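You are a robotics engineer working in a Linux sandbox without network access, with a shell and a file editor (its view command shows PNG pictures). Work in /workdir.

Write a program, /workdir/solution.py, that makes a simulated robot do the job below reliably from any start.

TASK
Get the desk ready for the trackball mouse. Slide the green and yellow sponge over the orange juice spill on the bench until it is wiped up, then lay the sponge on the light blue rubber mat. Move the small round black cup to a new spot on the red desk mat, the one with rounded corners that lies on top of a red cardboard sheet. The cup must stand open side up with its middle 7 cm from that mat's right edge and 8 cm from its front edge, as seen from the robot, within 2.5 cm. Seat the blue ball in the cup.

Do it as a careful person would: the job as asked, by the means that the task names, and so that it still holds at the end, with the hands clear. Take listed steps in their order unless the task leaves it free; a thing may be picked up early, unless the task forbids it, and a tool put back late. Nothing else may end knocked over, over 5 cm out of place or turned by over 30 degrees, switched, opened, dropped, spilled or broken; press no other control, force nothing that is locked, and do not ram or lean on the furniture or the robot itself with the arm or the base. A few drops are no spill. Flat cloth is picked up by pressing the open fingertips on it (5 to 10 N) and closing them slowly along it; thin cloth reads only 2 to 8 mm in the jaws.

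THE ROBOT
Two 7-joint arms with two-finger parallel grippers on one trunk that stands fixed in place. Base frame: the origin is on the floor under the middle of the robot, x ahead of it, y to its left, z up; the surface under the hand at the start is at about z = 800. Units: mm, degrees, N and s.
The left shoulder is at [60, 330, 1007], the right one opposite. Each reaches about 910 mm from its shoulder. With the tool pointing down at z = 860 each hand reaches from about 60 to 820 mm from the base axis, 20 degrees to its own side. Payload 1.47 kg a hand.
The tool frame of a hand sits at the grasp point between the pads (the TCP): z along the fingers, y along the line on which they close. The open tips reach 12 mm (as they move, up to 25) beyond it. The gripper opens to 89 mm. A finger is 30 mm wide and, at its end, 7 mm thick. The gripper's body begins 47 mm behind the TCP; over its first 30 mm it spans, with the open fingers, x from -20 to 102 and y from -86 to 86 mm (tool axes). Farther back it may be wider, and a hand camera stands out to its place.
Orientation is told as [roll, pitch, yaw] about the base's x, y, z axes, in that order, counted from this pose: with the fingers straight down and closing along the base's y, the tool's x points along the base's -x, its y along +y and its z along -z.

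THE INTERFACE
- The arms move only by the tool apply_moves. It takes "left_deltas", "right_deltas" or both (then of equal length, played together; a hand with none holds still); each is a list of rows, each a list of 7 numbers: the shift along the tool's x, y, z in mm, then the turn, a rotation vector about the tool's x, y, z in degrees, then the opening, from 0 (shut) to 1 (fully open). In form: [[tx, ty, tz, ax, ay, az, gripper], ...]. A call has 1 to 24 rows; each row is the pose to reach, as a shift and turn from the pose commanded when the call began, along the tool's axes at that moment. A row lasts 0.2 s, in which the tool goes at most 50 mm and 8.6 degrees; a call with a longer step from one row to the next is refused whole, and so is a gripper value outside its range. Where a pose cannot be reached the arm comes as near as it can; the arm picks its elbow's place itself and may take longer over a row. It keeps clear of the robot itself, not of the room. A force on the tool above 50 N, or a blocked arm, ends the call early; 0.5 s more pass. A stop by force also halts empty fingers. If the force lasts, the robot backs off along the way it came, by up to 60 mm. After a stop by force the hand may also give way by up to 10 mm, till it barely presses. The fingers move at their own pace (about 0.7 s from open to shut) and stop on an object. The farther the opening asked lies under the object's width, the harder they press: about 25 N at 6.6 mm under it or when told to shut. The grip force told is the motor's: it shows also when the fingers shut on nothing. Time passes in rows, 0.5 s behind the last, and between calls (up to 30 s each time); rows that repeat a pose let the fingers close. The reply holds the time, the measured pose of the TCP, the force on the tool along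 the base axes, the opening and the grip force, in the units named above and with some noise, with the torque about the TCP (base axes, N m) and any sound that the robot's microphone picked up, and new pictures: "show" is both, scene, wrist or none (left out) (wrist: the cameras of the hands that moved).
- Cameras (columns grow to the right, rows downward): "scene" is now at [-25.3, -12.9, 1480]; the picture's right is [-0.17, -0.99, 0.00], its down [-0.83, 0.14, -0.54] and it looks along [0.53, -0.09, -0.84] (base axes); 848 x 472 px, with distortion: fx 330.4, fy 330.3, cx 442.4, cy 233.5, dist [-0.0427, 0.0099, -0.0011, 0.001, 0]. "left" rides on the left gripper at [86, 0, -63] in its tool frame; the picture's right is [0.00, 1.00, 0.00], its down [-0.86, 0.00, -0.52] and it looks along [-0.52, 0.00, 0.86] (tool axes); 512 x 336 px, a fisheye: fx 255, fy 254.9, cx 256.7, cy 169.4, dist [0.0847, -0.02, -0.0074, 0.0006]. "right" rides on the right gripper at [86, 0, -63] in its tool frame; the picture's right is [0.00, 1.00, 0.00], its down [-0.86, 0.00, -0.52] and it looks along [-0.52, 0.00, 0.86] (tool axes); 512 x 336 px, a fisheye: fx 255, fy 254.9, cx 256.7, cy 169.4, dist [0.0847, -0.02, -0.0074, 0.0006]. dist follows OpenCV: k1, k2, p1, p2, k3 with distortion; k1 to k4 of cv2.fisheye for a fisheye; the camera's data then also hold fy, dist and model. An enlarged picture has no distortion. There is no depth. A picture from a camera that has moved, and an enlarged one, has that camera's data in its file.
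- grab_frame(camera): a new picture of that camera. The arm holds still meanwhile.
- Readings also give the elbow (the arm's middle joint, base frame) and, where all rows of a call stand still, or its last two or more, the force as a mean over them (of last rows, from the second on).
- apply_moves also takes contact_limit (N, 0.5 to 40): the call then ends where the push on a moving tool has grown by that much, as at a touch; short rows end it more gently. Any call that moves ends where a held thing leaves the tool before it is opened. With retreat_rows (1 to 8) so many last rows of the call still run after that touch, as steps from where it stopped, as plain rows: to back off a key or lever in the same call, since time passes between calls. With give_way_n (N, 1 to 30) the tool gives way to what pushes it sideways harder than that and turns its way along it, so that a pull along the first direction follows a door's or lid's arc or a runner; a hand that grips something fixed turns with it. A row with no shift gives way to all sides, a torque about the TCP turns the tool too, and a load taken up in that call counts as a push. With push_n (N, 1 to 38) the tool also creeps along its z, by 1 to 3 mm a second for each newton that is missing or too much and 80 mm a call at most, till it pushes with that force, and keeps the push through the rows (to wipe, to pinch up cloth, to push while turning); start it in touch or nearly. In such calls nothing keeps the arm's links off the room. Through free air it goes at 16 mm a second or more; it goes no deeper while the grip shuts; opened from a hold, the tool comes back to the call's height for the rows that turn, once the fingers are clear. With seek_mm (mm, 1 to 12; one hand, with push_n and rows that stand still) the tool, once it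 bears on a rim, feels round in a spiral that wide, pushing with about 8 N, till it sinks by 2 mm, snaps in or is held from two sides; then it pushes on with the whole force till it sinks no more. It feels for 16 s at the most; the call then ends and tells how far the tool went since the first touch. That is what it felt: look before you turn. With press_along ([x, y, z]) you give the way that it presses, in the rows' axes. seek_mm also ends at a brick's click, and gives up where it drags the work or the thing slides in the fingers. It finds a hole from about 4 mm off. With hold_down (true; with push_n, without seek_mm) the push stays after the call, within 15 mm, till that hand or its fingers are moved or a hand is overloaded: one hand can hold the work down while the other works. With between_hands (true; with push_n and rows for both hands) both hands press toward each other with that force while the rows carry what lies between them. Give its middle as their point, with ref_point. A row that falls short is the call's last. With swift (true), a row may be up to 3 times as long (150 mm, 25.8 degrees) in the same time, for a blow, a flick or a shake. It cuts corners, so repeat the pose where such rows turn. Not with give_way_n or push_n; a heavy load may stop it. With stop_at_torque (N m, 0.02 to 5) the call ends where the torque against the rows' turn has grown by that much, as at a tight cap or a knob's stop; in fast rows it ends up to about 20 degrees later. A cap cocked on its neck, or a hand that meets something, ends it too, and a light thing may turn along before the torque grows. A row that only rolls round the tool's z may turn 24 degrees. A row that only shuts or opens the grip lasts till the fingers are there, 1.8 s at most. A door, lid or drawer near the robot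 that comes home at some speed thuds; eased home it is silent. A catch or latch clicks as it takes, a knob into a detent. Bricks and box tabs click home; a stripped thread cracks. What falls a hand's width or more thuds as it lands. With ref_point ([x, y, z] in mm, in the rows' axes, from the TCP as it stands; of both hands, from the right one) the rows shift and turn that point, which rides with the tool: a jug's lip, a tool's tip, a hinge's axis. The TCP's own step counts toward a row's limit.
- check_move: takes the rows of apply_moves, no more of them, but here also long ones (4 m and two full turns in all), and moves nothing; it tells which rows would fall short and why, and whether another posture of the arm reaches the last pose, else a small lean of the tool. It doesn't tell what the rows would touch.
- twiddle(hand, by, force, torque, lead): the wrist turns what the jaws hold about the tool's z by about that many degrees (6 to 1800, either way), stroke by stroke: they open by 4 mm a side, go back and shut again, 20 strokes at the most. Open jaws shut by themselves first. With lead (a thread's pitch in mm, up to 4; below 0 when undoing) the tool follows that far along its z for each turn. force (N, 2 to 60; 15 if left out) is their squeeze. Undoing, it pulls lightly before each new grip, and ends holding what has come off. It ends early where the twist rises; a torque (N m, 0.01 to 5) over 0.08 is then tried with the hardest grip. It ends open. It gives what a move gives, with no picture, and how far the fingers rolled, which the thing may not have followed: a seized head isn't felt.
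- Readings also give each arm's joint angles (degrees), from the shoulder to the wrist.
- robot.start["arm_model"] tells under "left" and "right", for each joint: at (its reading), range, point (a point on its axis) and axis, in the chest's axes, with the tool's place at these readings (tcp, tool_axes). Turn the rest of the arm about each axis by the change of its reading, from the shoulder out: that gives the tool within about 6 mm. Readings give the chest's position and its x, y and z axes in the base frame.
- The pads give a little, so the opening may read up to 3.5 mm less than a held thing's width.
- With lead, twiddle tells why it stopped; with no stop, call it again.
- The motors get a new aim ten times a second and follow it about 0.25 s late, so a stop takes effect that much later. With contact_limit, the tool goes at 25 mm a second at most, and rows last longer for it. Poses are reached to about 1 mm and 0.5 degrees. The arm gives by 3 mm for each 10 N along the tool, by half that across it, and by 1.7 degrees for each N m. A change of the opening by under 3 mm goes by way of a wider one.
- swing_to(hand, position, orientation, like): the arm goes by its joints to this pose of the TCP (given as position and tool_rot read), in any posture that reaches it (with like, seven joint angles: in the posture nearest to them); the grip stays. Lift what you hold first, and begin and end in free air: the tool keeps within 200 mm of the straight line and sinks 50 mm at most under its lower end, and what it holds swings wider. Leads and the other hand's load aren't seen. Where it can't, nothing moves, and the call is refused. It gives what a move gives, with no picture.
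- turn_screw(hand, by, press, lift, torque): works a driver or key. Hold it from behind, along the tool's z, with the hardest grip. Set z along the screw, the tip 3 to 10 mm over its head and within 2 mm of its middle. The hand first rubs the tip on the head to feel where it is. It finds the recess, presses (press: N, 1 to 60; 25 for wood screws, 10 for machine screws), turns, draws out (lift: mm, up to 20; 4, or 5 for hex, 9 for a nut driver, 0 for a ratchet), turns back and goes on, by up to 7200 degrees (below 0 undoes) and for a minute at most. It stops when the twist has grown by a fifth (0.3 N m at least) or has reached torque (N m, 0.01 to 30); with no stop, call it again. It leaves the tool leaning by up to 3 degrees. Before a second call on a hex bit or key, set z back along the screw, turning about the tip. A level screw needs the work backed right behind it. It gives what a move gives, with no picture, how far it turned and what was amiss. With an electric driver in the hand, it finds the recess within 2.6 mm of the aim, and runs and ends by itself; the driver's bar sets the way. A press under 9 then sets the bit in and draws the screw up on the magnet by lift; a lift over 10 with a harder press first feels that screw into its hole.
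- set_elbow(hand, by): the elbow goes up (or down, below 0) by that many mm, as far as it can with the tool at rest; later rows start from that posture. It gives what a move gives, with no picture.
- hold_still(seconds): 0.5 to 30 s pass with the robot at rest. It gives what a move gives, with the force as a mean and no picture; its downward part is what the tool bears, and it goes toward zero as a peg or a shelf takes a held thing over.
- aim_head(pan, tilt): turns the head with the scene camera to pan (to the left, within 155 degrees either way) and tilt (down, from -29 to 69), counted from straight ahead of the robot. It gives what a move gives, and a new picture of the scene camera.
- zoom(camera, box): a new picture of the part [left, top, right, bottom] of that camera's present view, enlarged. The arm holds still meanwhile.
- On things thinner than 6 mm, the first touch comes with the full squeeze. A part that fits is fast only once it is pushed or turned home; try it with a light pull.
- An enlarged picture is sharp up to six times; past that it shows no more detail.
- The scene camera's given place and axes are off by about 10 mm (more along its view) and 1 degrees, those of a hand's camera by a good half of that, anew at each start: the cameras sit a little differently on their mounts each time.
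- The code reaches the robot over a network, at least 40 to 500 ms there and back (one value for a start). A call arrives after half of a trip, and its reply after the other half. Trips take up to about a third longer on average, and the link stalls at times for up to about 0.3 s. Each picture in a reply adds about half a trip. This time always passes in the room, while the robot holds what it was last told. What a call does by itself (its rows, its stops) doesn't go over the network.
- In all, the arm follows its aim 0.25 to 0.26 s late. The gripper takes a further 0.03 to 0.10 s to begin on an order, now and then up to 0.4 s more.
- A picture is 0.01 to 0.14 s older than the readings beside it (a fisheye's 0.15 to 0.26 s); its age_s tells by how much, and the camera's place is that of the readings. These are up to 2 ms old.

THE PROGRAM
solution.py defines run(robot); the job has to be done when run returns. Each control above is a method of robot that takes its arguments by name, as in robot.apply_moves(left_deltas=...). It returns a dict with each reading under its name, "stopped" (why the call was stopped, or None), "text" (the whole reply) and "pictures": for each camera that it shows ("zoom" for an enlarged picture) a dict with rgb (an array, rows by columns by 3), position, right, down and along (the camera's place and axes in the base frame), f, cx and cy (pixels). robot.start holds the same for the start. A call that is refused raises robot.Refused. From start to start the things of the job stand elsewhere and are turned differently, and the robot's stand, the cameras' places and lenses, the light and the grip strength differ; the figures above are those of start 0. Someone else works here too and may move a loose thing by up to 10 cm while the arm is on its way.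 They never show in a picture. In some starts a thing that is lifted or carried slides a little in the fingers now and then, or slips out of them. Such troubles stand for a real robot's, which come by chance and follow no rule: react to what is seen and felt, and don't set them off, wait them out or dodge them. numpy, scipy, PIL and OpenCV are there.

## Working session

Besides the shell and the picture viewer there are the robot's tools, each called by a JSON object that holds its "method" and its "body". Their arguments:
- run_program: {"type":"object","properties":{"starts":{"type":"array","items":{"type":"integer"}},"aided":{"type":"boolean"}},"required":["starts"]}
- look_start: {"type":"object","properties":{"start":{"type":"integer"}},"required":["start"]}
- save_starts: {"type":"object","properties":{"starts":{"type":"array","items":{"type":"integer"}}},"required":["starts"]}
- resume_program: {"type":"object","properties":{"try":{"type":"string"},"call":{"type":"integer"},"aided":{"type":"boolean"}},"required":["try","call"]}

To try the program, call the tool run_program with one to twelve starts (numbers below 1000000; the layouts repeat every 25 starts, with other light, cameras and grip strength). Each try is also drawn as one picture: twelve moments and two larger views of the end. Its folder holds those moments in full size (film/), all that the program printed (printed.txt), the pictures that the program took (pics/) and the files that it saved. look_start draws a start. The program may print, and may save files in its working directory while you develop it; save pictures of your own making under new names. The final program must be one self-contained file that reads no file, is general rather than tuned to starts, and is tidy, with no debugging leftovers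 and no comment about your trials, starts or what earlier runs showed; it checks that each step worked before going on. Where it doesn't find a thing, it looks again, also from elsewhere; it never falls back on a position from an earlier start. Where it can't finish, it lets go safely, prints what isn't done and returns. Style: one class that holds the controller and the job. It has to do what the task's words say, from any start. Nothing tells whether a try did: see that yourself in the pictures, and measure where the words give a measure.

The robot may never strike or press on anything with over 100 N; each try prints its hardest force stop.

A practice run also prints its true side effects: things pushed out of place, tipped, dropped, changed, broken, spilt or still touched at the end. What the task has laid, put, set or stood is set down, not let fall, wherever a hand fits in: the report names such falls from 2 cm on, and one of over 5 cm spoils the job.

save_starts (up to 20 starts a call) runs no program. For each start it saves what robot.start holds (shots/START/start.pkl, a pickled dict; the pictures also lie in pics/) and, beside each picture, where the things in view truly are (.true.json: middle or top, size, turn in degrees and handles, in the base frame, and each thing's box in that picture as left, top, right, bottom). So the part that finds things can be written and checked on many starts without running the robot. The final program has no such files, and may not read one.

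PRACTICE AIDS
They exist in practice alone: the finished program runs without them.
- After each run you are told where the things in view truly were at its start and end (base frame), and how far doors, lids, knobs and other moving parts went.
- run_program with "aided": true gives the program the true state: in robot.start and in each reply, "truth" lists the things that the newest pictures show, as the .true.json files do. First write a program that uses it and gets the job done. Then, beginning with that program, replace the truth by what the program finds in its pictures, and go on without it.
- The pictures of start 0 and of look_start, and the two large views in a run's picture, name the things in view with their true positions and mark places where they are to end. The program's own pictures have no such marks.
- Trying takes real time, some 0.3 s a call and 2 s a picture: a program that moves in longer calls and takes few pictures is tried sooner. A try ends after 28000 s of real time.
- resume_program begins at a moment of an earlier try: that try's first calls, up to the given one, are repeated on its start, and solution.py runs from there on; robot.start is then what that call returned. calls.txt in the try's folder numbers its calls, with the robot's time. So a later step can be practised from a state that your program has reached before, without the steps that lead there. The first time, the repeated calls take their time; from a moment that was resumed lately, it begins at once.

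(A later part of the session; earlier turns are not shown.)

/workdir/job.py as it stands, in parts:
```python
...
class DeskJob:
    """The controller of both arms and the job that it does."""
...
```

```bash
        """The direction of a round blue outline near a point and the sine of its angular radius."""
        distance = norm(guess - view["origin"])
        ray = (guess - view["origin"]) / distance
        across = np.cross(ray, view["axes"][:, 1])
        across = np.array([across, np.cross(ray, across)]) / norm(across)
        step = 0.25
        offsets = np.stack(np.meshgrid(*[np.arange(-34, 34, step)] * 2, indexing="ij"), -1)
        blue = self.coloured(self.sample(view, guess + offsets @ across), "blue")
        blobs = self.blobs(self.morph(self.morph(blue, cv2.MORPH_OPEN, 3), cv2.MORPH_CLOSE, 10), 200 / step ** 2)
        if not blobs:
            return None
        solid = ndimage.binary_fill_holes(blobs[0])
        edge = offsets[solid & ~ndimage.binary_erosion(solid)]
        centre, radius = cv2.minEnclosingCircle(edge.astype(np.float32))
        circle = least_squares(lambda c: norm(edge - c[:2], axis=1) - c[2], [*centre, radius - 0.3],
                               loss="cauchy", f_scale=0.4)
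        if np.mean(np.abs(circle.fun) < 0.6 + distance / view["f"] / 2) < 0.5:
            return None
        ray = guess + circle.x[:2] @ across - view["origin"]
        return ray / norm(ray), circle.x[2] / np.hypot(circle.x[2], norm(ray))

    def find_blue_mat(self, view):
        """The light blue mat's rectangle."""
        centre, half, step = self.field(view)
        places, rgb = self.top_view(view, centre, half, BLUE_MAT_HEIGHT, step)
        for blob in self.blobs(self.morph(self.coloured(rgb, "light blue"), cv2.MORPH_OPEN, 6 / step), 25000 / step ** 2):
            return self.rectangle(places[blob])
        return None

    def free_spot(self, mat):
        """The centre and heading for the sponge that leave it most room on the blue mat."""
        centre, length, width, heading = mat
        half = np.hypot(length, width) / 2
        view = self.picture("scene", centre, (half, half))
        best, bearing = None, self.bearing("left", centre)
        for turn in range(0, 180, 15):
            along = (heading + turn - bearing + 90) % 180 - 90 + bearing
            places, rgb = self.top_view(view, centre, half + 10, BLUE_MAT_HEIGHT, 2, along)
            free = self.morph(self.coloured(rgb, "light blue"), cv2.MORPH_CLOSE, 1)
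            room = ndimage.minimum_filter(2 * ndimage.distance_transform_edt(free),
                                          (int(SPONGE_LENGTH / 2), int(SPONGE_WIDTH / 2)))
            cell = np.unravel_index(room.argmax(), room.shape)
            score = room[cell] - abs(along - bearing) / 30
            if best is None or score > best[0]:
                best = score, room[cell], places[cell], along
        self.room = best[1]
        return best[2:] if best[1] > 0 else None

    def find_red_mat(self, view):
        """The front right corner of the desk mat and the heading of its right edge.

        The right edge is where the red ends; the front edge is the dark seam across the red
        where the mat lies on the cardboard.
        """
        centre, half, _ = self.field(view)
        places, rgb = self.top_view(view, centre, half, RED_MAT_HEIGHT)
        red = self.morph(self.coloured(rgb, "red"), cv2.MORPH_OPEN, 2)
        blobs = self.blobs(self.morph(red, cv2.MORPH_CLOSE, 4), 15000)
        if not blobs:
            return None
        rows = np.flatnonzero(blobs[0].any(1))
        columns = blobs[0][rows].argmax(1)
        in_view = (columns > 4) & (rgb[rows, np.maximum(columns - 4, 0)].max(-1) > 0)
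        rim = places[rows, columns][in_view]
        rim = rim[int(0.45 * len(rim)):int(0.9 * len(rim))]
        if len(rim) < 50:
            return None
        dx, dy, *point = cv2.fitLine(rim.astype(np.float32), cv2.DIST_L1, 0, 0.01, 0.01).ravel()
        heading = np.degrees(np.arctan(dy / dx))
        axes = self.plane_axes(heading)
        if np.median(np.abs((rim - point) @ axes[:, 1])) > 1.5:
            return None
        places, rgb = self.top_view(view, point + axes @ [-150, 250], (250, 250), RED_MAT_HEIGHT, heading=heading)
        red, value = self.coloured(rgb, "red"), cv2.blur(rgb[..., 0], (3, 1))
        beside = np.minimum(np.roll(value, 7, 0), np.roll(value, -7, 0))
        amid_red = np.all([np.roll(red, shift, 0) for shift in (-12, -7, 0, 7, 12)], axis=0)
        darkness = np.clip(1 - value / (beside + 1) - 0.05, 0, 0.2) * 5
        seam = ndimage.gaussian_filter1d((darkness * amid_red).sum(1), 1.5)
        row = seam.argmax()
        rival = seam[np.abs(np.arange(len(seam)) - row) > 10].max()
        self.seam = seam[row], rival
        if seam[row] < max(15, 1.5 * rival):
            return None
        return places[row, 0], heading

    def find_cup(self, view, near=None):
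        """The centre of a black round thing of the cup's size that is dark inside or holds the ball."""
        centre, half = (self.field(view)[0], 240) if near is None else (near, 50)
        places, rgb = self.top_view(view, centre, half, RED_MAT_HEIGHT + CUP_HEIGHT)
        ball = ndimage.binary_fill_holes(self.morph(self.coloured(rgb, "blue"), cv2.MORPH_CLOSE, 4))
        dark = ((rgb.max(-1) < 50) & (rgb.max(-1) > 0) | ball).astype(np.float32)
        inside = cv2.filter2D(dark, -1, self.disc(17) / self.disc(17).sum())
        around = cv2.filter2D(dark, -1, self.disc(32) / self.disc(32).sum())
        promise = np.where(inside > 0.85, inside - around, 0)
        peaks = np.argwhere((promise > 0.12) & (promise == ndimage.maximum_filter(promise, 21)))
        fits = [self.fit_cup(view, places[i, j]) for i, j in sorted(peaks, key=lambda cell: -promise[tuple(cell)])[:8]]
        self.fits = sorted(fits, key=lambda fit: -fit[0])[:3]
        score, centre = max(fits, key=lambda fit: fit[0], default=(0, None))
        return centre if score > 0.55 else None

    def fit_cup(self, view, centre):
        """Fit the cup's outline near a place: how clearly it shows (0 to 1), and the centre."""
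        angles = np.linspace(0, 2 * np.pi, 72, endpoint=False)
        outward = np.column_stack([np.cos(angles), np.sin(angles), 0 * angles])
        for reach, step, gap in ((14, 2.0, 2.5), (2.5, 0.5, 1.2)):
            shifts = np.array(list(itertools.product(np.arange(-reach, reach + 0.1, step), repeat=2)))
            centres = np.c_[centre + shifts, np.full(len(shifts), self.bench + RED_MAT_HEIGHT)]
            foot_shows = outward[:, :2] @ (view["origin"][:2] - centre) > CUP_RADIUS
            outline = centres[:, None] + CUP_RADIUS * outward + np.outer(~foot_shows, [0, 0, CUP_HEIGHT])
            inner, outer = (self.sample(view, outline + side * gap * outward).max(-1) + 8 for side in (-1, 1))
            scores = (np.clip(np.log(outer / inner), 0, 0.6) / 0.6 * (inner < 90)).mean(1)
            centre = centres[scores.argmax(), :2]
        return scores.max(), centre

    # ------------------------------------------------------------ the sponge

    def pick_sponge(self):
        """Take the sponge across its width and lift it."""
        seen = self.search("left", self.find_sponge, "sponge")
        self.grip("left", FULL_OPENING)
        for attempt in range(4):
            centre, bearing = seen[0], self.bearing("left", seen[0])
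            near = self.pose("left")[3] if attempt else bearing
            heading = (seen[1] - near + 90) % 180 - 90 + near
            hover = np.r_[centre, self.bench + 85, heading, 0]
            if not (self.move_exactly("left", hover) if attempt else self.travel("left", hover)):
                return False
            seen = self.find_sponge(self.picture("left"))
            if seen is None:
                return False
            if norm(seen[0] - centre) < 5 and abs((seen[1] - heading + 90) % 180 - 90) < 5:
                break
        else:
            return False
        if not self.feel("left", np.r_[seen[0], self.bench + 30, heading, 0]):
            return False
        self.grip("left", SPONGE_GRIP)
        self.move("left", self.at_height("left", self.bench + 70), speed=CARRY_SPEED)
        if not self.holding("left"):
            self.release("left")
        return self.holding("left")

    def carry_sponge(self, *stops):
        """Carry the sponge by way of stops (x, y, heading); False if it was lost."""
        height = self.bench + 70
        path = [np.r_[x, y, height, heading, 0] for x, y, heading in stops]
        return self.move("left", self.at_height("left", height), *path, speed=1.5 * CARRY_SPEED) and self.holding("left")

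    def plan_strokes(self, wet, ball):
        """A heading and a zigzag that sweep the wet places with most to spare and keep off the ball."""
        sponge = np.array([SPONGE_LENGTH / 2, SPONGE_GRIP / 2])
        keep_off = np.array([SPONGE_LENGTH / 2, SPONGE_GRIP / 2 + 18]) + BALL_RADIUS + 10
        plans = []
        for turn in range(-90, 91, 15):
            heading = self.bearing("left", wet.mean(0)) + turn
            axes = self.plane_axes(heading)
            low, high = (wet @ axes).min(0), (wet @ axes).max(0)
            middle, half = (low + high) / 2, np.maximum((high - low) / 2 + [-22, 12], [8, 35])
            for axis in (0, 1):
                first, last = middle - half, middle + half
                if ball is not None:
                    obstacle = ball[:2] @ axes
                    if np.all(np.abs(obstacle - middle) < half + keep_off):
                        if obstacle[axis] > middle[axis]:
                            last[axis] = obstacle[axis] - keep_off[axis]
                            first[axis] = min(first[axis], last[axis] - half[axis])
                        else:
                            first[axis] = obstacle[axis] + keep_off[axis]
                            last[axis] = max(last[axis], first[axis] + half[axis])
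                spare = min(*(low - first + sponge), *(last + sponge - high))
                plans.append((min(spare, 22) - abs(turn) / 30, heading, first, last))
        _, heading, first, last = max(plans, key=lambda plan: plan[0])
        lanes = np.linspace(first[0], last[0], int(np.ceil((last[0] - first[0]) / 35)) + 1)
        zigzag = [(lane, end) for i, lane in enumerate(lanes) for end in (first[1], last[1])[::1 - 2 * (i % 2)]]
        return heading, np.array(zigzag + zigzag[-2::-1]) @ self.plane_axes(heading).T

    def wipe_spill(self):
        """True if the bench is clean; else wipe it once."""
        if self.spill is None:
            self.spill = self.search("left", self.find_spill, "spill")
        aside = self.spill.mean(0) + [20, 250]
        if not self.holding("left"):
            self.park("left")
            if not len(self.wet_places()):
                return True
            if not self.pick_sponge():
                return False
        if not self.carry_sponge((*aside, self.bearing("left", aside))):
            return False
        wet = self.wet_places()
        if not len(wet):
            return True
        heading, zigzag = self.plan_strokes(wet, self.find_ball(self.picture("scene")))
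        if not self.carry_sponge((*zigzag[0], heading)):
            return False
        self.move("left", self.at_height("left", self.bench + 50), speed=CARRY_SPEED)
        self.feel("left", self.at_height("left", self.bench + 26))
        height = self.pose("left")[2]
        self.move("left", *(np.r_[point, height, heading, 0] for point in zigzag), speed=WIPE_SPEED, push_n=WIPE_FORCE)
        return False

    def lay_sponge(self):
        """True if the sponge lies on the blue mat; else lay it there."""
        if not self.holding("left"):
            centre, heading = self.search("left", self.find_sponge, "sponge")
            middle, length, width, mat_heading = self.search("left", self.find_blue_mat, "blue mat")
            corners = np.array(list(itertools.product((-0.5, 0.5), repeat=2))) * [SPONGE_LENGTH, SPONGE_WIDTH]
            corners = (centre + corners @ self.plane_axes(heading).T - middle) @ self.plane_axes(mat_heading)
            if np.all(np.abs(corners) < [length / 2, width / 2]):
                return True
            if not self.pick_sponge():
                return False
        aside = self.spill.mean(0) + [0, 60]
        if not self.carry_sponge((*aside, self.bearing("left", aside))):
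            return False
        mat = self.find_blue_mat(self.picture("scene"))
        spot = None if mat is None else self.free_spot(mat)
        if spot is None:
            raise RuntimeError("there is no free place to be seen on the blue mat")
        centre, heading = spot
        if not self.carry_sponge((aside[0] + 50, centre[1] - 50, heading), (*centre, heading)):
            return False
        self.move("left", self.at_height("left", self.bench + 55), speed=CARRY_SPEED)
        self.put_down("left")
        return False

    # ------------------------------------------------------ the cup and ball

    def cup_goal(self):
        """Where the cup belongs, measured from the desk mat's edges with the hand's camera."""
        if self.red_mat is None:
            corner, heading = self.search("right", self.find_red_mat, "red desk mat")
            for offset in ((60, 90), (40, 160), (100, 30)):
                closer = self.find_red_mat(self.look_at("right", corner + offset, 280))
                if closer is not None and norm(closer[0] - corner) < 20:
                    corner, heading = closer
                    break
            self.red_mat = corner, heading
        corner, heading = self.red_mat
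        return corner + self.plane_axes(heading) @ [CUP_FROM_FRONT, CUP_FROM_RIGHT]

    def locate_cup(self):
        """Search the desk mat for the cup; its centre, and a picture of it from straight above."""
        corner, heading = self.red_mat
        stations = [corner + self.plane_axes(heading) @ offset
                    for offset in ((90, 200), (90, 50), (90, 380), (260, 130), (260, 340), (-90, 130), (-90, 340))]
        for station in ([] if self.cup is None else [self.cup]) + stations:
            view = self.look_at("right", station, 240)
            guess = self.find_cup(view)
            if guess is not None and norm(guess - station) > 25:
                view = self.look_at("right", guess, 240)
                guess = self.find_cup(view, guess)
            if guess is not None:
                self.cup = guess
                return guess, view
        raise RuntimeError("the cup is not to be seen")

    def roomy_heading(self, view, centre, radius, ground):
        """The heading at which the fingers have most room beside a round thing."""
        bearing, costs = self.bearing("right", centre), {}
        for turn in range(-90, 91, 6):
            _, rgb = self.top_view(view, centre, (19, radius + 45), ground, heading=bearing + turn)
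            grey = (rgb.min(-1) > 0.72 * rgb.max(-1)) & (np.abs(rgb.mean(-1) - 100) < 60)
            taken = ~(self.coloured(rgb, "red") | (grey if ground == 0 else False))
            gap = np.abs(np.arange(taken.shape[1]) - radius - 45) - radius
            weight = np.interp(gap, [4, 5, 14, 22, 45], [0, 1, 1, 0.1, 0.03])
            costs[bearing + turn] = (taken * weight * (1 + 2 * (rgb.max(-1) < 60))).sum() + 0.7 * abs(turn)
        self.costs = costs
        return min(costs, key=costs.get)

    def pick_cup(self, centre, view, goal):
        """Take the cup from outside, with the fingertips just over the mat."""
        foot = self.bench + RED_MAT_HEIGHT
        heading = self.roomy_heading(view, centre, CUP_RADIUS, RED_MAT_HEIGHT)
        wide, narrow = 2 * CUP_RADIUS + 12, 2 * CUP_RADIUS + 6
        lean = self.easy_lean("right", lambda lean: [
            self.tip_pose(np.r_[place, foot + 40], heading, lean, wide) for place in (centre, goal)])
        self.grip("right", wide)
        hover = self.tip_pose(np.r_[centre, foot + CUP_HEIGHT + 16], heading, lean, wide)
        if not (self.travel("right", hover) and self.move_exactly("right", hover)):
            return False
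        seen = self.find_cup(self.picture("right"), centre)
        if seen is None or norm(seen - centre) > 4:
            return False
        if not self.feel("right", self.tip_pose(np.r_[centre, foot + 13], heading, lean, wide)):
            return False
        self.grip("right", narrow)
        self.feel("right", self.tip_pose(np.r_[centre, foot + 3.5 + 15 * abs(np.sin(np.radians(lean)))], heading, lean, narrow))
        self.grip("right", 2 * CUP_RADIUS - 9)
        if not (self.holding("right") and abs(self.state["right_grip_width"] - 2 * CUP_RADIUS + 1) < 4):
            self.release("right")
            return False
        return True

    def move_cup(self):
        """True if the cup stands in its place; else move it there."""
        goal = self.cup_goal()
        centre, view = self.locate_cup()
        if norm(centre - goal) < CUP_TOLERANCE:
            return True
        if not self.pick_cup(centre, view, goal):
            return False
        grasp = self.pose("right")
        lifted = grasp + [0, 0, 22, 0, 0]
        above = lifted + [*(goal - centre), 0, 0, 0]
        if self.move("right", lifted, speed=CARRY_SPEED / 2) and self.move("right", above, speed=CARRY_SPEED):
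            self.cup = goal
        self.put_down("right")
        return False

    def ball_is_seated(self, view, cup):
        ball = self.find_ball(view, RED_MAT_HEIGHT + CUP_HEIGHT - 1)
        return ball is not None and norm(ball[:2] - cup) < 6

    def pick_ball(self):
        """Take the ball a little under its middle; its centre, or None."""
        centre = self.search("right", self.find_ball, "ball")
        opening = 2 * BALL_RADIUS + 24
        self.grip("right", opening)
        view = self.look_at("right", centre, 220)
        centre = self.find_ball(view)
        if centre is None:
            return None
        heading = self.roomy_heading(view, centre[:2], BALL_RADIUS, 0)
        for attempt in range(4):
            lean = self.easy_lean("right", lambda lean: [self.tip_pose(centre, heading, lean, 2 * BALL_RADIUS)])
            along = self.tool_axes(heading, lean)[:, 2]
            grasp = self.tip_pose(centre + (10 - 15 * abs(along[:2]).max()) * along, heading, lean, 2 * BALL_RADIUS)
            hover = grasp + [0, 0, 42, 0, 0]
            if not ((attempt or self.travel("right", hover)) and self.move_exactly("right", hover)):
                return None
            seen = self.find_ball(self.picture("right"))
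            if seen is None:
                return None
            if norm(seen - centre) < 3:
                break
            centre = seen
        else:
            return None
        if not self.feel("right", grasp):
            return None
        self.grip("right", 2 * BALL_RADIUS - 9)
        if not self.holding("right"):
            self.release("right")
            return None
        return centre

    def seat_ball(self):
        """True if the ball sits in the cup; else seat it."""
        cup, view = self.locate_cup()
        if self.ball_is_seated(view, cup):
            return True
        home = self.pick_ball()
        if home is None:
            return False
        view = self.picture("right")
        outline = self.ball_outline(view, home)
        if outline is None:
            self.release("right")
            return False
        distance = (home[2] - view["origin"][2]) / outline[0][2]
        radius = distance * outline[1]
        grasp, axes = self.pose("right"), self.measured_axes("right")
        offset = (view["origin"] + distance * outline[0] - grasp[:3]) @ axes
        self.offset = [offset, radius]
        rim = self.bench + RED_MAT_HEIGHT + CUP_HEIGHT

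        def holding_at(point, heading, lean):
            return np.r_[point - self.tool_axes(heading, lean) @ offset, heading, lean]

        heading, height = self.bearing("right", cup), rim + BALL_RADIUS + 8
        lean = self.easy_lean("right", lambda lean: [holding_at(np.r_[cup, height], heading, lean)])
        front = np.r_[min(home[0], cup[0] - 220), cup[1], height]
        if not (self.move("right", holding_at(np.r_[home[:2], height], *grasp[3:]), speed=CARRY_SPEED / 2)
                and self.move("right", holding_at(front, heading, grasp[4]),
                              holding_at(np.r_[cup - [60, 0], height], heading, lean), speed=CARRY_SPEED)):
            self.put_down("right")
            return False
        view = self.picture("right")
        seen = self.find_cup(view, cup)
        outline = self.ball_outline(view, self.pose("right")[:3] + self.measured_axes("right") @ offset)
        if outline is not None:
            offset = (view["origin"] + radius / outline[1] * outline[0] - self.pose("right")[:3]) @ self.measured_axes("right")
        self.offset += [offset, seen]
        self.move_exactly("right", holding_at(np.r_[cup, height], heading, lean), speed=CARRY_SPEED)
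        self.picture("right")
        seat = holding_at(np.r_[cup, rim], heading, lean)
        seat[2] = rim + TIP_REACH[1][0] + 1.5
        self.feel("right", seat)
        self.picture("right")
        self.release("right")
        return False

    # --------------------------------------------------------------- the job

    def run(self):
        """Do the steps in their order, then go over them again until all of them hold."""
        steps = {"wiping up the spill": self.wipe_spill, "laying the sponge on the blue mat": self.lay_sponge,
                 "moving the cup": self.move_cup, "seating the ball": self.seat_ball}
        to_do = list(steps)
        try:
            self.calibrate()
            for _ in range(4):
                to_do, untouched = list(steps), True
                for name, step in steps.items():
                    for _ in range(TRIES):
                        if step():
                            break
                        untouched = False
                    else:
                        raise RuntimeError(f"{name} failed {TRIES} times")
                    to_do.remove(name)
                if untouched:
                    break
            print("All done.")
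        except (RuntimeError, self.robot.Refused) as reason:
            print(f"Not done: {', '.join(to_do)} ({reason}).")
        for hand in SIDE:
            if self.holding(hand):
                self.put_down(hand)
            self.park(hand)


def run(robot):
    DeskJob(robot).run()
E
cat > devwrap.py <<'E'


# ---- development wrapper
import pickle as _pk, time as _tm
def _fmt(v):
    if isinstance(v, dict): return 'view' if 'rgb' in v else '{..}'
    if isinstance(v, np.ndarray): return np.array2string(v, precision=1, suppress_small=True, separator=',', max_line_width=400).replace(' ', '').replace('\n', '') if v.size < 14 else f'arr{v.shape}'
    if isinstance(v, (tuple, list)): return '(' + ','.join(_fmt(x) for x in v) + ')'
    if isinstance(v, (float, np.floating)): return f'{v:.2f}'
    if callable(v): return 'fn'
    return str(v)
_views = []
def _wrap(name, extra=()):
    f = getattr(DeskJob, name)
    def g(self, *a, **k):
        r = f(self, *a, **k)
        s = ' '.join(f'{e}={_fmt(getattr(self, e, None))}' for e in extra)
        if name in ('move', 'grip'):
            h = a[0]; st = self.state
            if name == 'move' and r and not k.get('push_n') and not k.get('contact_limit'): return r
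            print(f"   {st['time_s']:.0f} {name} {h} {_fmt(a[-1])} -> {r} at {_fmt(self.pose(h))} F{st[h+'_wrist_force']} w{st[h+'_grip_width']} g{st[h+'_grasp_force']} {(st['stopped'] or '')[:110]}")
        elif name == 'picture':
            _views.append({**r, 'rgb': np.clip(r['rgb'] / self.gain[a[0]], 0, 255).round().astype(np.uint8), 'gain': self.gain[a[0]], 'cam': a[0], 't': self.state['time_s'], 'state': {k: v for k, v in self.state.items() if k not in ('pictures', 'text', 'arm_model')}})
        else:
            print(f"{self.state['time_s']:.0f} v{len(_views)-1} {name} -> {_fmt(r)} {s}")
        return r
    setattr(DeskJob, name, g)
for _n, _e in dict(move=(), grip=(), picture=(), find_sponge=(), find_spill=(), wet_places=(), find_ball=(), find_blue_mat=(), free_spot=('room',), find_red_mat=('seam',), find_cup=('fits',), pick_sponge=(), plan_strokes=(), wipe_spill=(), lay_sponge=(), roomy_heading=(), pick_cup=(), move_cup=(), pick_ball=(), seat_ball=('offset',), calibrate=('heights',)).items():
    if hasattr(DeskJob, _n): _wrap(_n, _e)
def run(robot):
    j = DeskJob(robot)
    try: j.run()
    finally:
        print({k: _fmt(v) for k, v in j.mount_error.items()}, 'cpu', round(_tm.process_time()))
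        _pk.dump(_views, open('views.pkl', 'wb'))
E
cat > t_start.py <<'E'
import pickle,json,types,time,numpy as np
from job import *
np.set_printoptions(precision=1,suppress=True,linewidth=200)
def mk(s=0): return DeskJob(types.SimpleNamespace(start=pickle.load(open(f'shots/{s}/start.pkl','rb'))))
if __name__=='__main__':
    j=mk(0)
    L={n:p for r in ('003','004','005') for n,p,s in pickle.load(open(f'runs/{r}_start0/log.pkl','rb'))}
    j.balance('scene',j.as_view('scene',L['s0']),(390,0)); j.balance('right',j.as_view('right',L['r_f100']),(400,-330)); j.balance('left',j.as_view('left',L['lc0']),(390,190)); print(j.gain)
    v=j.as_view('scene',L['s0'])
    for f in (j.find_sponge,j.find_ball,j.find_blue_mat,j.find_red_mat):
        t=time.time(); print(f.__name__,f(v),round(time.time()-t,2))
    print(j.seam); sp=j.find_spill(v); print(sp.min(0),sp.max(0)); print(j.plan_strokes(sp,j.find_ball(v)))
    for n in ('r_goal1','r_goal2','r_cup1','r_cup2'):
        v=j.as_view('right',L[n]); t=time.time(); print(n,j.find_red_mat(v),j.seam,j.find_cup(v),j.fits,round(time.time()-t,2))
    v=j.as_view('right',L['r_cup1']); print(j.roomy_heading(v,j.find_cup(v),22,5),{round(k):round(c) for k,c in j.costs.items()})
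    for n in ('sp1','lc0','lc2','sp5'): v=j.as_view('left',L[n]); print(n,j.find_sponge(v),j.find_ball(v))
E
python3 t_start.py
```

```text
{'scene': array([1.2, 1.1, 1.2]), 'left': array([1.2, 1.2, 1.3]), 'right': array([1., 1., 1.])}
find_sponge (array([433.6,  82.2]), 174.4724578857422) 0.07
find_ball [ 274.8 -182.4  817. ] 0.05
find_blue_mat (array([598.5, 357. ]), 308.8144226074219, 213.35911560058594, 90.80692940950394) 0.02
find_red_mat (array([ 617.5, -438.9]), np.float32(-0.520206)) 0.2
(np.float32(51.353325), np.float32(13.762637))
[ 314. -170.] [396. -70.]
(np.float64(-131.70137952278546), array([[ 326.4,  -67.5],
       [ 418. , -149.1],
       [ 404.4, -164.4],
       [ 312.8,  -82.7],
       [ 299.2,  -98. ],
       [ 390.8, -179.6],
       [ 299.2,  -98. ],
       [ 312.8,  -82.7],
       [ 404.4, -164.4],
       [ 418. , -149.1],
       [ 326.4,  -67.5]]))
r_goal1 (array([ 617.3, -443. ]), np.float32(-5.2252194e-06)) (np.float32(40.714275), np.float32(6.103906)) [ 695.4 -183. ] [(np.float32(0.607404), array([ 695.4, -183. ])), (np.float32(0.5654189), array([ 694.9, -183.5])), (np.float32(0.35442555), array([ 626.9, -319.5]))] 0.12
r_goal2 (array([ 616.2, -442.6]), np.float32(-2.810552e-07)) (np.float32(43.196926), np.float32(4.6476054)) [ 695.5 -183.6] [(np.float32(0.60724723), array([ 695.5, -183.6])), (np.float32(0.3610752), array([ 693.5, -190.1])), (np.float32(0.3418702), array([ 645.5, -181.1]))] 0.13
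r_cup1 (array([ 614.2, -436.8]), np.float32(-0.4121945)) (np.float32(57.971603), np.float32(1.2055832)) [ 692.3 -184. ] [(np.float32(0.59776765), array([ 692.3, -184. ])), (np.float32(0.2960176), array([593.8, -32. ])), (np.float32(0.24713394), array([878.8, -22. ]))] 0.13
r_cup2 (array([ 613.7, -435.6]), np.float32(-0.6740417)) (np.float32(32.46464), np.float32(5.140407)) [ 691.8 -185. ] [(np.float32(0.64527714), array([ 691.8, -185. ])), (np.float32(0.35306418), array([625.8, -96. ])), (np.float32(0.34393036), array([593.3, -36. ]))] 0.12
13.005428736408783 {-77: 1445, -71: 1282, -65: 1145, -59: 1018, -53: 853, -47: 668, -41: 435, -35: 283, -29: 188, -23: 141, -17: 127, -11: 131, -5: 129, 1: 121, 7: 115, 13: 104, 19: 121, 25: 163, 31: 226, 37: 339, 43: 545, 49: 759, 55: 902, 61: 1067, 67: 1226, 73: 1391, 79: 1563, 85: 1644, 91: 1681, 97: 1610, 103: 1445}
sp1 (array([420.7,  75.6]), 174.80557250976562) None
lc0 (array([426.1,  69.7]), 174.80557250976562) None
lc2 (array([430.9,  68.2]), 174.92039489746094) None
sp5 None None
```

```bash
cd /workdir; cat job.py devwrap.py > solution.py
```

```text
(no output)
```

{"method": "run_program", "body": {"starts": [0]}}

```text
start 0: the program ran to its end; ended at 247 s after 147 calls; force stops 0; side effects: none; picture: runs/006_start0/film.png
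truly, at the start (base frame, mm): sponge middle [429.0, 78.0, 816.0]; silicone mat middle [590.0, 350.0, 801.0], turned -89.0 degrees; trackball cup middle [694.0, -186.0, 816.0], turned -90.0 degrees; red desk mat top [825.0, -200.0, 805.0], turned -90.0 degrees; trackball middle [272.0, -186.0, 817.0], turned -116.0 degrees; wrapped base plate middle [590.0, -348.0, 809.0], turned -90.0 degrees; wrapped right keyboard case middle [588.0, -196.0, 828.0], turned -90.0 degrees; cross screwdriver middle [600.0, -510.0, 815.0], turned -2.0 degrees; cable middle [679.0, -305.0, 805.0], turned to 0.0 degrees (shut -55.0, open 55.0); test key a middle [576.0, -568.0, 844.0], slid to -0.0 (shut 0.0, open 4.0); key tester switch middle [550.0, -562.0, 821.0], turned to -12.0 degrees (shut -12.0, open 12.0); cable middle [708.0, -307.0, 805.0], turned to 0.0 degrees (shut -55.0, open 55.0); controller board middle [705.0, -274.0, 813.0], turned -97.0 degrees; controller box middle [703.0, -261.0, 810.0], turned -96.0 degrees; test key s middle [576.0, -596.0, 844.0], slid to -0.0 (shut 0.0, open 4.0); controller board middle [709.0, -248.0, 813.0], turned -99.0 degrees
truly, at the end (base frame, mm): sponge middle [526.0, 426.0, 819.0]; silicone mat middle [590.0, 350.0, 801.0], turned -89.0 degrees; trackball cup middle [691.0, -366.0, 816.0], turned -91.0 degrees; red desk mat top [825.0, -200.0, 805.0], turned -90.0 degrees; trackball middle [691.0, -366.0, 826.0], turned -152.0 degrees; trackball cup top [691.0, -366.0, 808.0], turned -91.0 degrees; key tester switch middle [550.0, -562.0, 821.0], turned to -12.0 degrees (shut -12.0, open 12.0); test key a middle [576.0, -568.0, 844.0], slid to -0.0 (shut 0.0, open 4.0); test key s middle [576.0, -596.0, 844.0], slid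 to -0.0 (shut 0.0, open 4.0); test key d middle [576.0, -624.0, 844.0], slid to -0.0 (shut 0.0, open 4.0); test key f middle [576.0, -652.0, 844.0], slid to -0.0 (shut 0.0, open 4.0); brown key switch middle [519.0, -753.0, 812.0], turned 88.0 degrees; brown key switch middle [533.0, -732.0, 812.0], turned -84.0 degrees; key tester middle [603.0, -610.0, 819.0], turned -90.0 degrees; cross screwdriver middle [600.0, -510.0, 815.0], turned -2.0 degrees; brown key switch middle [553.0, -735.0, 812.0], turned 146.0 degrees
truly, parts that move: cable turns from -55 (shut) to 55 (open) degrees: 0 at the start, 0 to 0 on the way, 0 at the end; test key a slides from 0 (shut) to 4 (open) mm: -0 at the start, -0 to -0 on the way, -0 at the end; key tester switch turns from -12 (shut) to 12 (open) degrees: -12 at the start, -12 to -12 on the way, -12 at the end; cable turns from -55 (shut) to 55 (open) degrees: 0 at the start, 0 to 0 on the way, 0 at the end; test key s slides from 0 (shut) to 4 (open) mm: -0 at the start, -0 to -0 on the way, -0 at the end; test key d slides from 0 (shut) to 4 (open) mm: -0 at the start, -0 to -0 on the way, -0 at the end; test key f slides from 0 (shut) to 4 (open) mm: -0 at the start, -0 to -0 on the way, -0 at the end; leg turns from 0 (shut) to 4 (open) degrees: -0 at the start, -0 to -0 on the way, -0 at the end
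g24.5 stopped in row 10 (right hand): the force on the tool changed by as much as was asked; the commanded pose now 
   174 grip right 55.70 -> None at [696.2,-365.9,830.4,24.8,-0.2] F[0.9, 1.0, -0.3] w55.7 g0.0 
176 v31 move_cup -> False 
178 v32 find_cup -> [695.7,-365.9] fits=((0.93,[695.7,-365.9]),(0.93,[695.7,-365.9]),(0.36,[545.7,-451.4]))
178 v32 move_cup -> True 
180 v33 find_cup -> [695.2,-366.2] fits=((0.93,[695.2,-366.2]),(0.93,[695.2,-366.2]),(0.93,[695.2,-366.2]))
180 v33 find_ball -> None 
183 v34 find_ball -> [273.,-186.7,817.] 
   185 grip right 58.00 -> None at [249.8,-559.8,1050.,-50.1,-0.2] F[-0.2, 0.0, -0.1] w58.0 g0.0 
188 v35 find_ball -> [272.4,-186.5,817.] 
188 v35 roomy_heading -> 34.04 
192 v36 find_ball -> [273.1,-186.1,817.] 
   195 move right [272.4,-186.5,831.8,34.,0.] -> True at [273.,-185.8,832.2,34.,0.] F[-0.4, 0.3, 0.3] w58.0 g0.1 
   197 grip right 25.00 -> None at [273.,-185.8,832.2,34.,0.] F[-0.8, 0.2, -0.2] w33.6 g24.8 
197 v36 pick_ball -> [272.4,-186.5,817.] 
209 v38 find_cup -> [695.2,-366.7] fits=((0.84,[695.2,-366.7]),(0.84,[695.2,-366.7]),(0.84,[695.2,-366.7]))
   214 move right [688.7,-365.,853.3,-3.3,0.] -> True at [688.8,-366.5,853.7,-3.3,0.2] F[1.1, -0.7, -0.3] w33.6 g24.3 
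   216 grip right 45.60 -> None at [688.6,-366.2,853.5,-3.3,0.2] F[0.4, 0.2, 0.4] w45.3 g0.1 
218 v40 seat_ball -> False offset=([1.7,1.9,15.2],14.92,[6.6,0.8,11.2],[695.2,-366.7])
220 v41 find_cup -> [690.9,-366.5] fits=((0.92,[690.9,-366.5]),(0.51,[627.4,-232.5]),(0.36,[547.4,-196.5]))
220 v41 find_ball -> [691.,-366.4,826.] 
220 v41 seat_ball -> True offset=([1.7,1.9,15.2],14.92,[6.6,0.8,11.2],[695.2,-366.7])
220 v42 wet_places -> [] 
220 v42 wipe_spill -> True 
220 v43 find_sponge -> None 
225 v44 find_sponge -> None 
228 v45 find_sponge -> None 
232 v46 find_sponge -> None 
236 v47 find_sponge -> None 
238 v48 find_sponge -> ([523.4,424.9],90.00) 
242 v49 find_blue_mat -> ([592.,354.],312.00,208.00,90.00) 
242 v49 lay_sponge -> True 
243 v50 find_cup -> [691.2,-366.2] fits=((0.95,[691.2,-366.2]),(0.39,[624.7,-233.2]),(0.35,[548.7,-436.2]))
243 v50 move_cup -> True 
245 v51 find_cup -> [691.1,-366.2] fits=((0.97,[691.1,-366.2]),(0.49,[627.1,-233.2]),(0.35,[550.6,-436.7]))
245 v51 find_ball -> [690.9,-366.6,826.] 
245 v51 seat_ball -> True offset=([1.7,1.9,15.2],14.92,[6.6,0.8,11.2],[695.2,-366.7])
All done.
{'scene': '[10.,-6.1,-0.3,-0.6,-0.5,-0.]', 'left': '[-5.1,-7.5,6.7,-0.5,0.6,-0.3]', 'right': '[0.5,-0.6,1.7,0.4,-0.4,-0.]'} cpu 5
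```

```bash
cd /workdir; head -52 runs/006_start0/printed.txt | cut -c1-230
```

```text
41 v8 calibrate -> None heights=(799.36,798.68)
41 v9 find_spill -> arr(1522, 2) 
41 v10 wet_places -> arr(7763, 2) 
41 v11 find_sponge -> ([429.9,78.5],174.81) 
   46 grip left 89.00 -> None at [250.,559.9,1049.9,49.8,-0.1] F[0.0, 0.3, 0.5] w89.0 g0.0 
50 v12 find_sponge -> ([429.5,79.2],175.43) 
   56 move left [429.5,79.2,830.,-5.2,0.] -> True at [428.,79.9,829.6,-5.2,-0.3] F[-0.3, -0.2, 0.8] w89.0 g0.0 
   58 grip left 44.00 -> None at [428.6,79.4,831.4,-5.1,-0.1] F[-0.8, -0.8, 3.5] w46.0 g8.1 
59 v12 pick_sponge -> True 
61 v13 wet_places -> arr(7770, 2) 
61 v14 find_ball -> [272.9,-186.7,817.] 
61 v14 plan_strokes -> (-132.18,arr(11, 2)) 
   70 move left [322.9,-62.8,826.,-132.6,-0.2] -> False at [323.4,-62.5,833.6,-132.6,-0.1] F[-0.6, 0.5, 2.7] w45.9 g8.1 stopped in row 9 (left hand): the force on the tool changed by as much as was asked; the commanded pose now li
   93 move left [323.3,-62.5,833.6,-132.2,0.] -> True at [323.3,-62.4,828.2,-132.3,-0.2] F[3.2, -2.3, 5.6] w45.8 g8.9 
93 v14 wipe_spill -> False 
97 v15 wet_places -> [] 
97 v15 wipe_spill -> True 
101 v16 find_blue_mat -> ([556.,353.],310.00,140.00,90.00) 
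101 v17 free_spot -> ([526.1,424.9],90.00) room=8.00
   113 move left [525.8,423.3,820.,90.2,-0.2] -> False at [526.,424.5,836.1,90.2,-0.1] F[-0.5, -0.9, 0.7] w45.6 g7.6 stopped in row 10 (left hand): the force on the tool changed by as much as was asked; the commanded pose now l
   115 grip left 75.60 -> None at [525.9,424.6,836.4,90.2,-0.1] F[-0.4, -0.7, 0.0] w75.8 g0.0 
117 v17 lay_sponge -> False 
120 v18 find_sponge -> None 
124 v19 find_sponge -> None 
127 v20 find_sponge -> None 
131 v21 find_sponge -> None 
134 v22 find_sponge -> None 
138 v23 find_sponge -> ([522.9,424.3],90.00) 
140 v24 find_blue_mat -> ([592.,354.],312.00,208.00,90.00) 
140 v24 lay_sponge -> True 
140 v25 find_red_mat -> ([613.4,-437.],-0.00) seam=(64.95,14.15)
145 v26 find_red_mat -> None seam=(16.88,16.40)
146 v27 find_red_mat -> None seam=(20.46,16.93)
148 v28 find_red_mat -> ([512.3,-444.4],0.00) seam=(16.27,6.47)
151 v29 find_cup -> [692.5,-185.2] fits=((0.57,[692.5,-185.2]),(0.44,[624.5,-97.2]),(0.40,[585.,-314.2]))
153 v30 find_cup -> [693.5,-185.7] fits=((0.85,[693.5,-185.7]),(0.36,[743.5,-189.7]))
153 v30 roomy_heading -> 24.83 
   155 grip right 56.00 -> None at [669.3,-191.7,944.9,12.9,23.8] F[-0.4, 0.5, -0.1] w55.9 g0.0 
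157 v31 find_cup -> [692.,-186.7] fits=((0.57,[692.,-186.7]),(0.30,[655.5,-200.2]),(0.22,[662.5,-167.2]))
   160 move right [693.5,-185.7,839.9,24.8,0.] -> True at [694.9,-185.5,839.6,24.9,0.2] F[0.1, 0.4, -0.5] w55.9 g0.1 
   162 grip right 50.00 -> None at [694.8,-185.4,839.9,24.4,0.2] F[0.1, 0.6, -0.4] w50.2 g0.1 
   163 move right [693.5,-185.7,831.2,24.8,0.] -> True at [694.4,-185.6,830.,24.8,-0.1] F[0.0, -0.3, -0.5] w50.2 g0.0 
   165 grip right 35.00 -> None at [694.4,-185.6,830.2,24.8,0.] F[1.1, 0.1, -0.5] w43.7 g24.7 
165 v31 pick_cup -> True 
   172 move right [695.,-365.2,820.,24.9,-0.2] -> False at [696.2,-365.9,830.4,24.8,-0.2] F[-0.9, -0.3, 0.0] w43.7 g24.5 stopped in row 10 (right hand): the force on the tool changed by as much as was asked; the commanded pose now
   174 grip right 55.70 -> None at [696.2,-365.9,830.4,24.8,-0.2] F[0.9, 1.0, -0.3] w55.7 g0.0 
176 v31 move_cup -> False 
178 v32 find_cup -> [695.7,-365.9] fits=((0.93,[695.7,-365.9]),(0.93,[695.7,-365.9]),(0.36,[545.7,-451.4]))
178 v32 move_cup -> True 
180 v33 find_cup -> [695.2,-366.2] fits=((0.93,[695.2,-366.2]),(0.93,[695.2,-366.2]),(0.93,[695.2,-366.2]))
180 v33 find_ball -> None 
183 v34 find_ball -> [273.,-186.7,817.] 
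```

View /workdir/runs/006_start0/film.png

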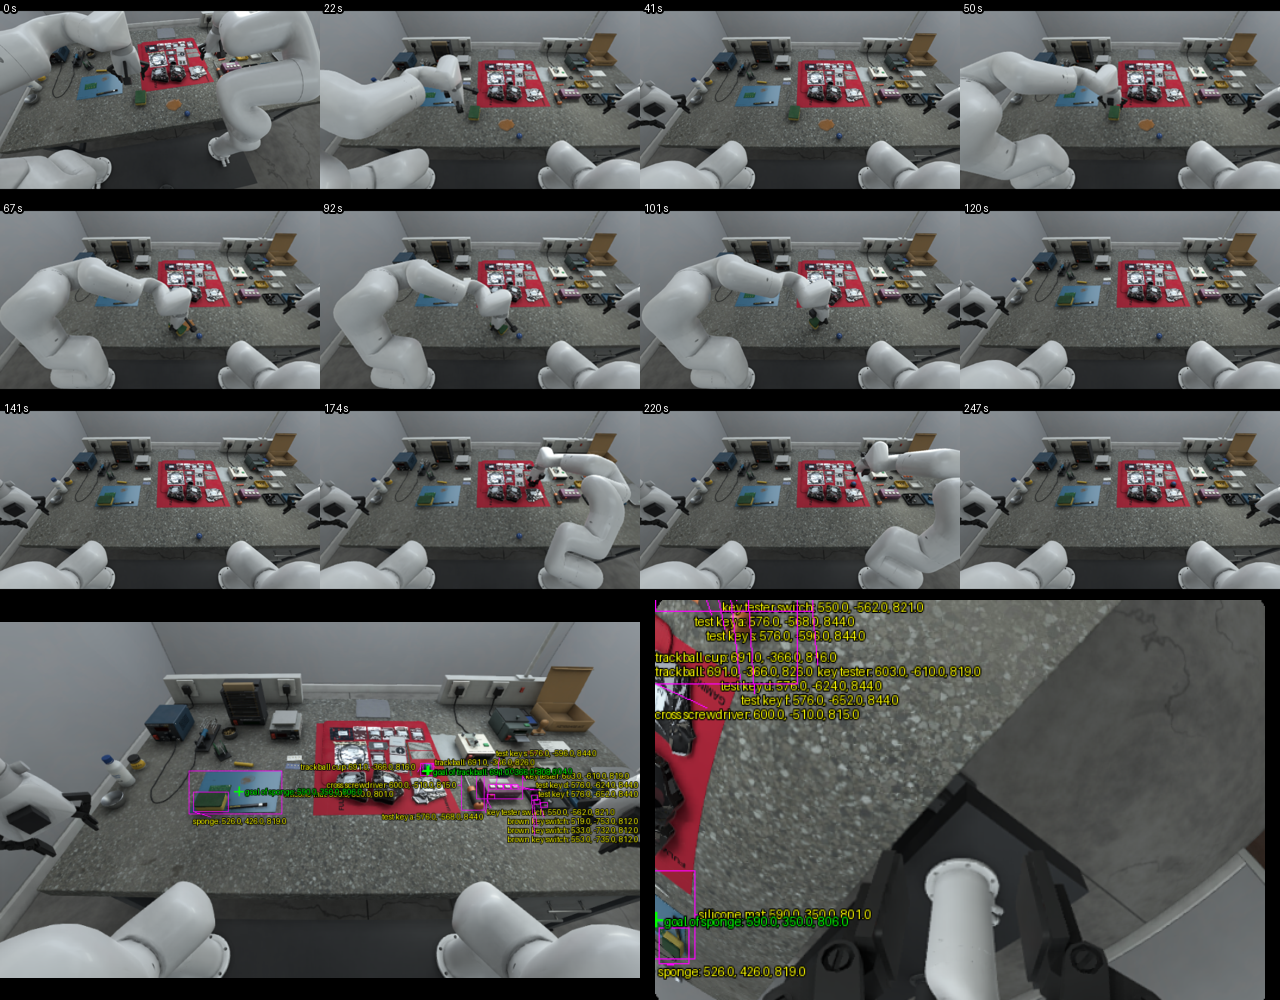

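```bash
cd /workdir; cat > off.py <<'E'
import pickle,json,types,time,glob,re,numpy as np,cv2
from job import *
np.set_printoptions(precision=1,suppress=True,linewidth=200)
_st=pickle.load(open('shots/0/start.pkl','rb'))
def mk(): return DeskJob(types.SimpleNamespace(start=_st))
def load(run):
    d=glob.glob(f'runs/{int(run):03d}_*')[0]
    V=pickle.load(open(d+'/views.pkl','rb'))
    for v in V: v['raw']=v['rgb']; v['rgb']=(v['rgb']*v['gain']).astype(np.float32)
    return V
def tile(ims,out,cols=3,scale=1):
    ims=[np.clip(i if i.ndim==3 else np.repeat(i[...,None]*(255 if i.dtype==bool else 1),3,-1),0,255).astype(np.uint8) for i in ims]
    if scale!=1: ims=[cv2.resize(i,None,fx=scale,fy=scale,interpolation=cv2.INTER_CUBIC if scale>1 else cv2.INTER_AREA) for i in ims]
    w=max(i.shape[1] for i in ims); rows=[]
    for k in range(0,len(ims),cols):
        r=ims[k:k+cols]; h=max(i.shape[0] for i in r); R=np.zeros((h+2,(w+2)*cols,3),np.uint8)
        for n,i in enumerate(r): R[:i.shape[0],n*(w+2):n*(w+2)+i.shape[1]]=i
        rows.append(R)
    cv2.imwrite(out,np.vstack(rows)[:,:,::-1])
def up(a): return a[::-1,::-1]
E
python3 - <<'E'
from off import *
V=load(6); tile([V[i]['rgb'] for i in (26,27,29,30,31,36,37,38,39,40,41,23)],'tmp/a.png',3)
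tile([V[i]['rgb'] for i in (13,15)],'tmp/b.png',2,0.8)
E
```

```text
(no output)
```

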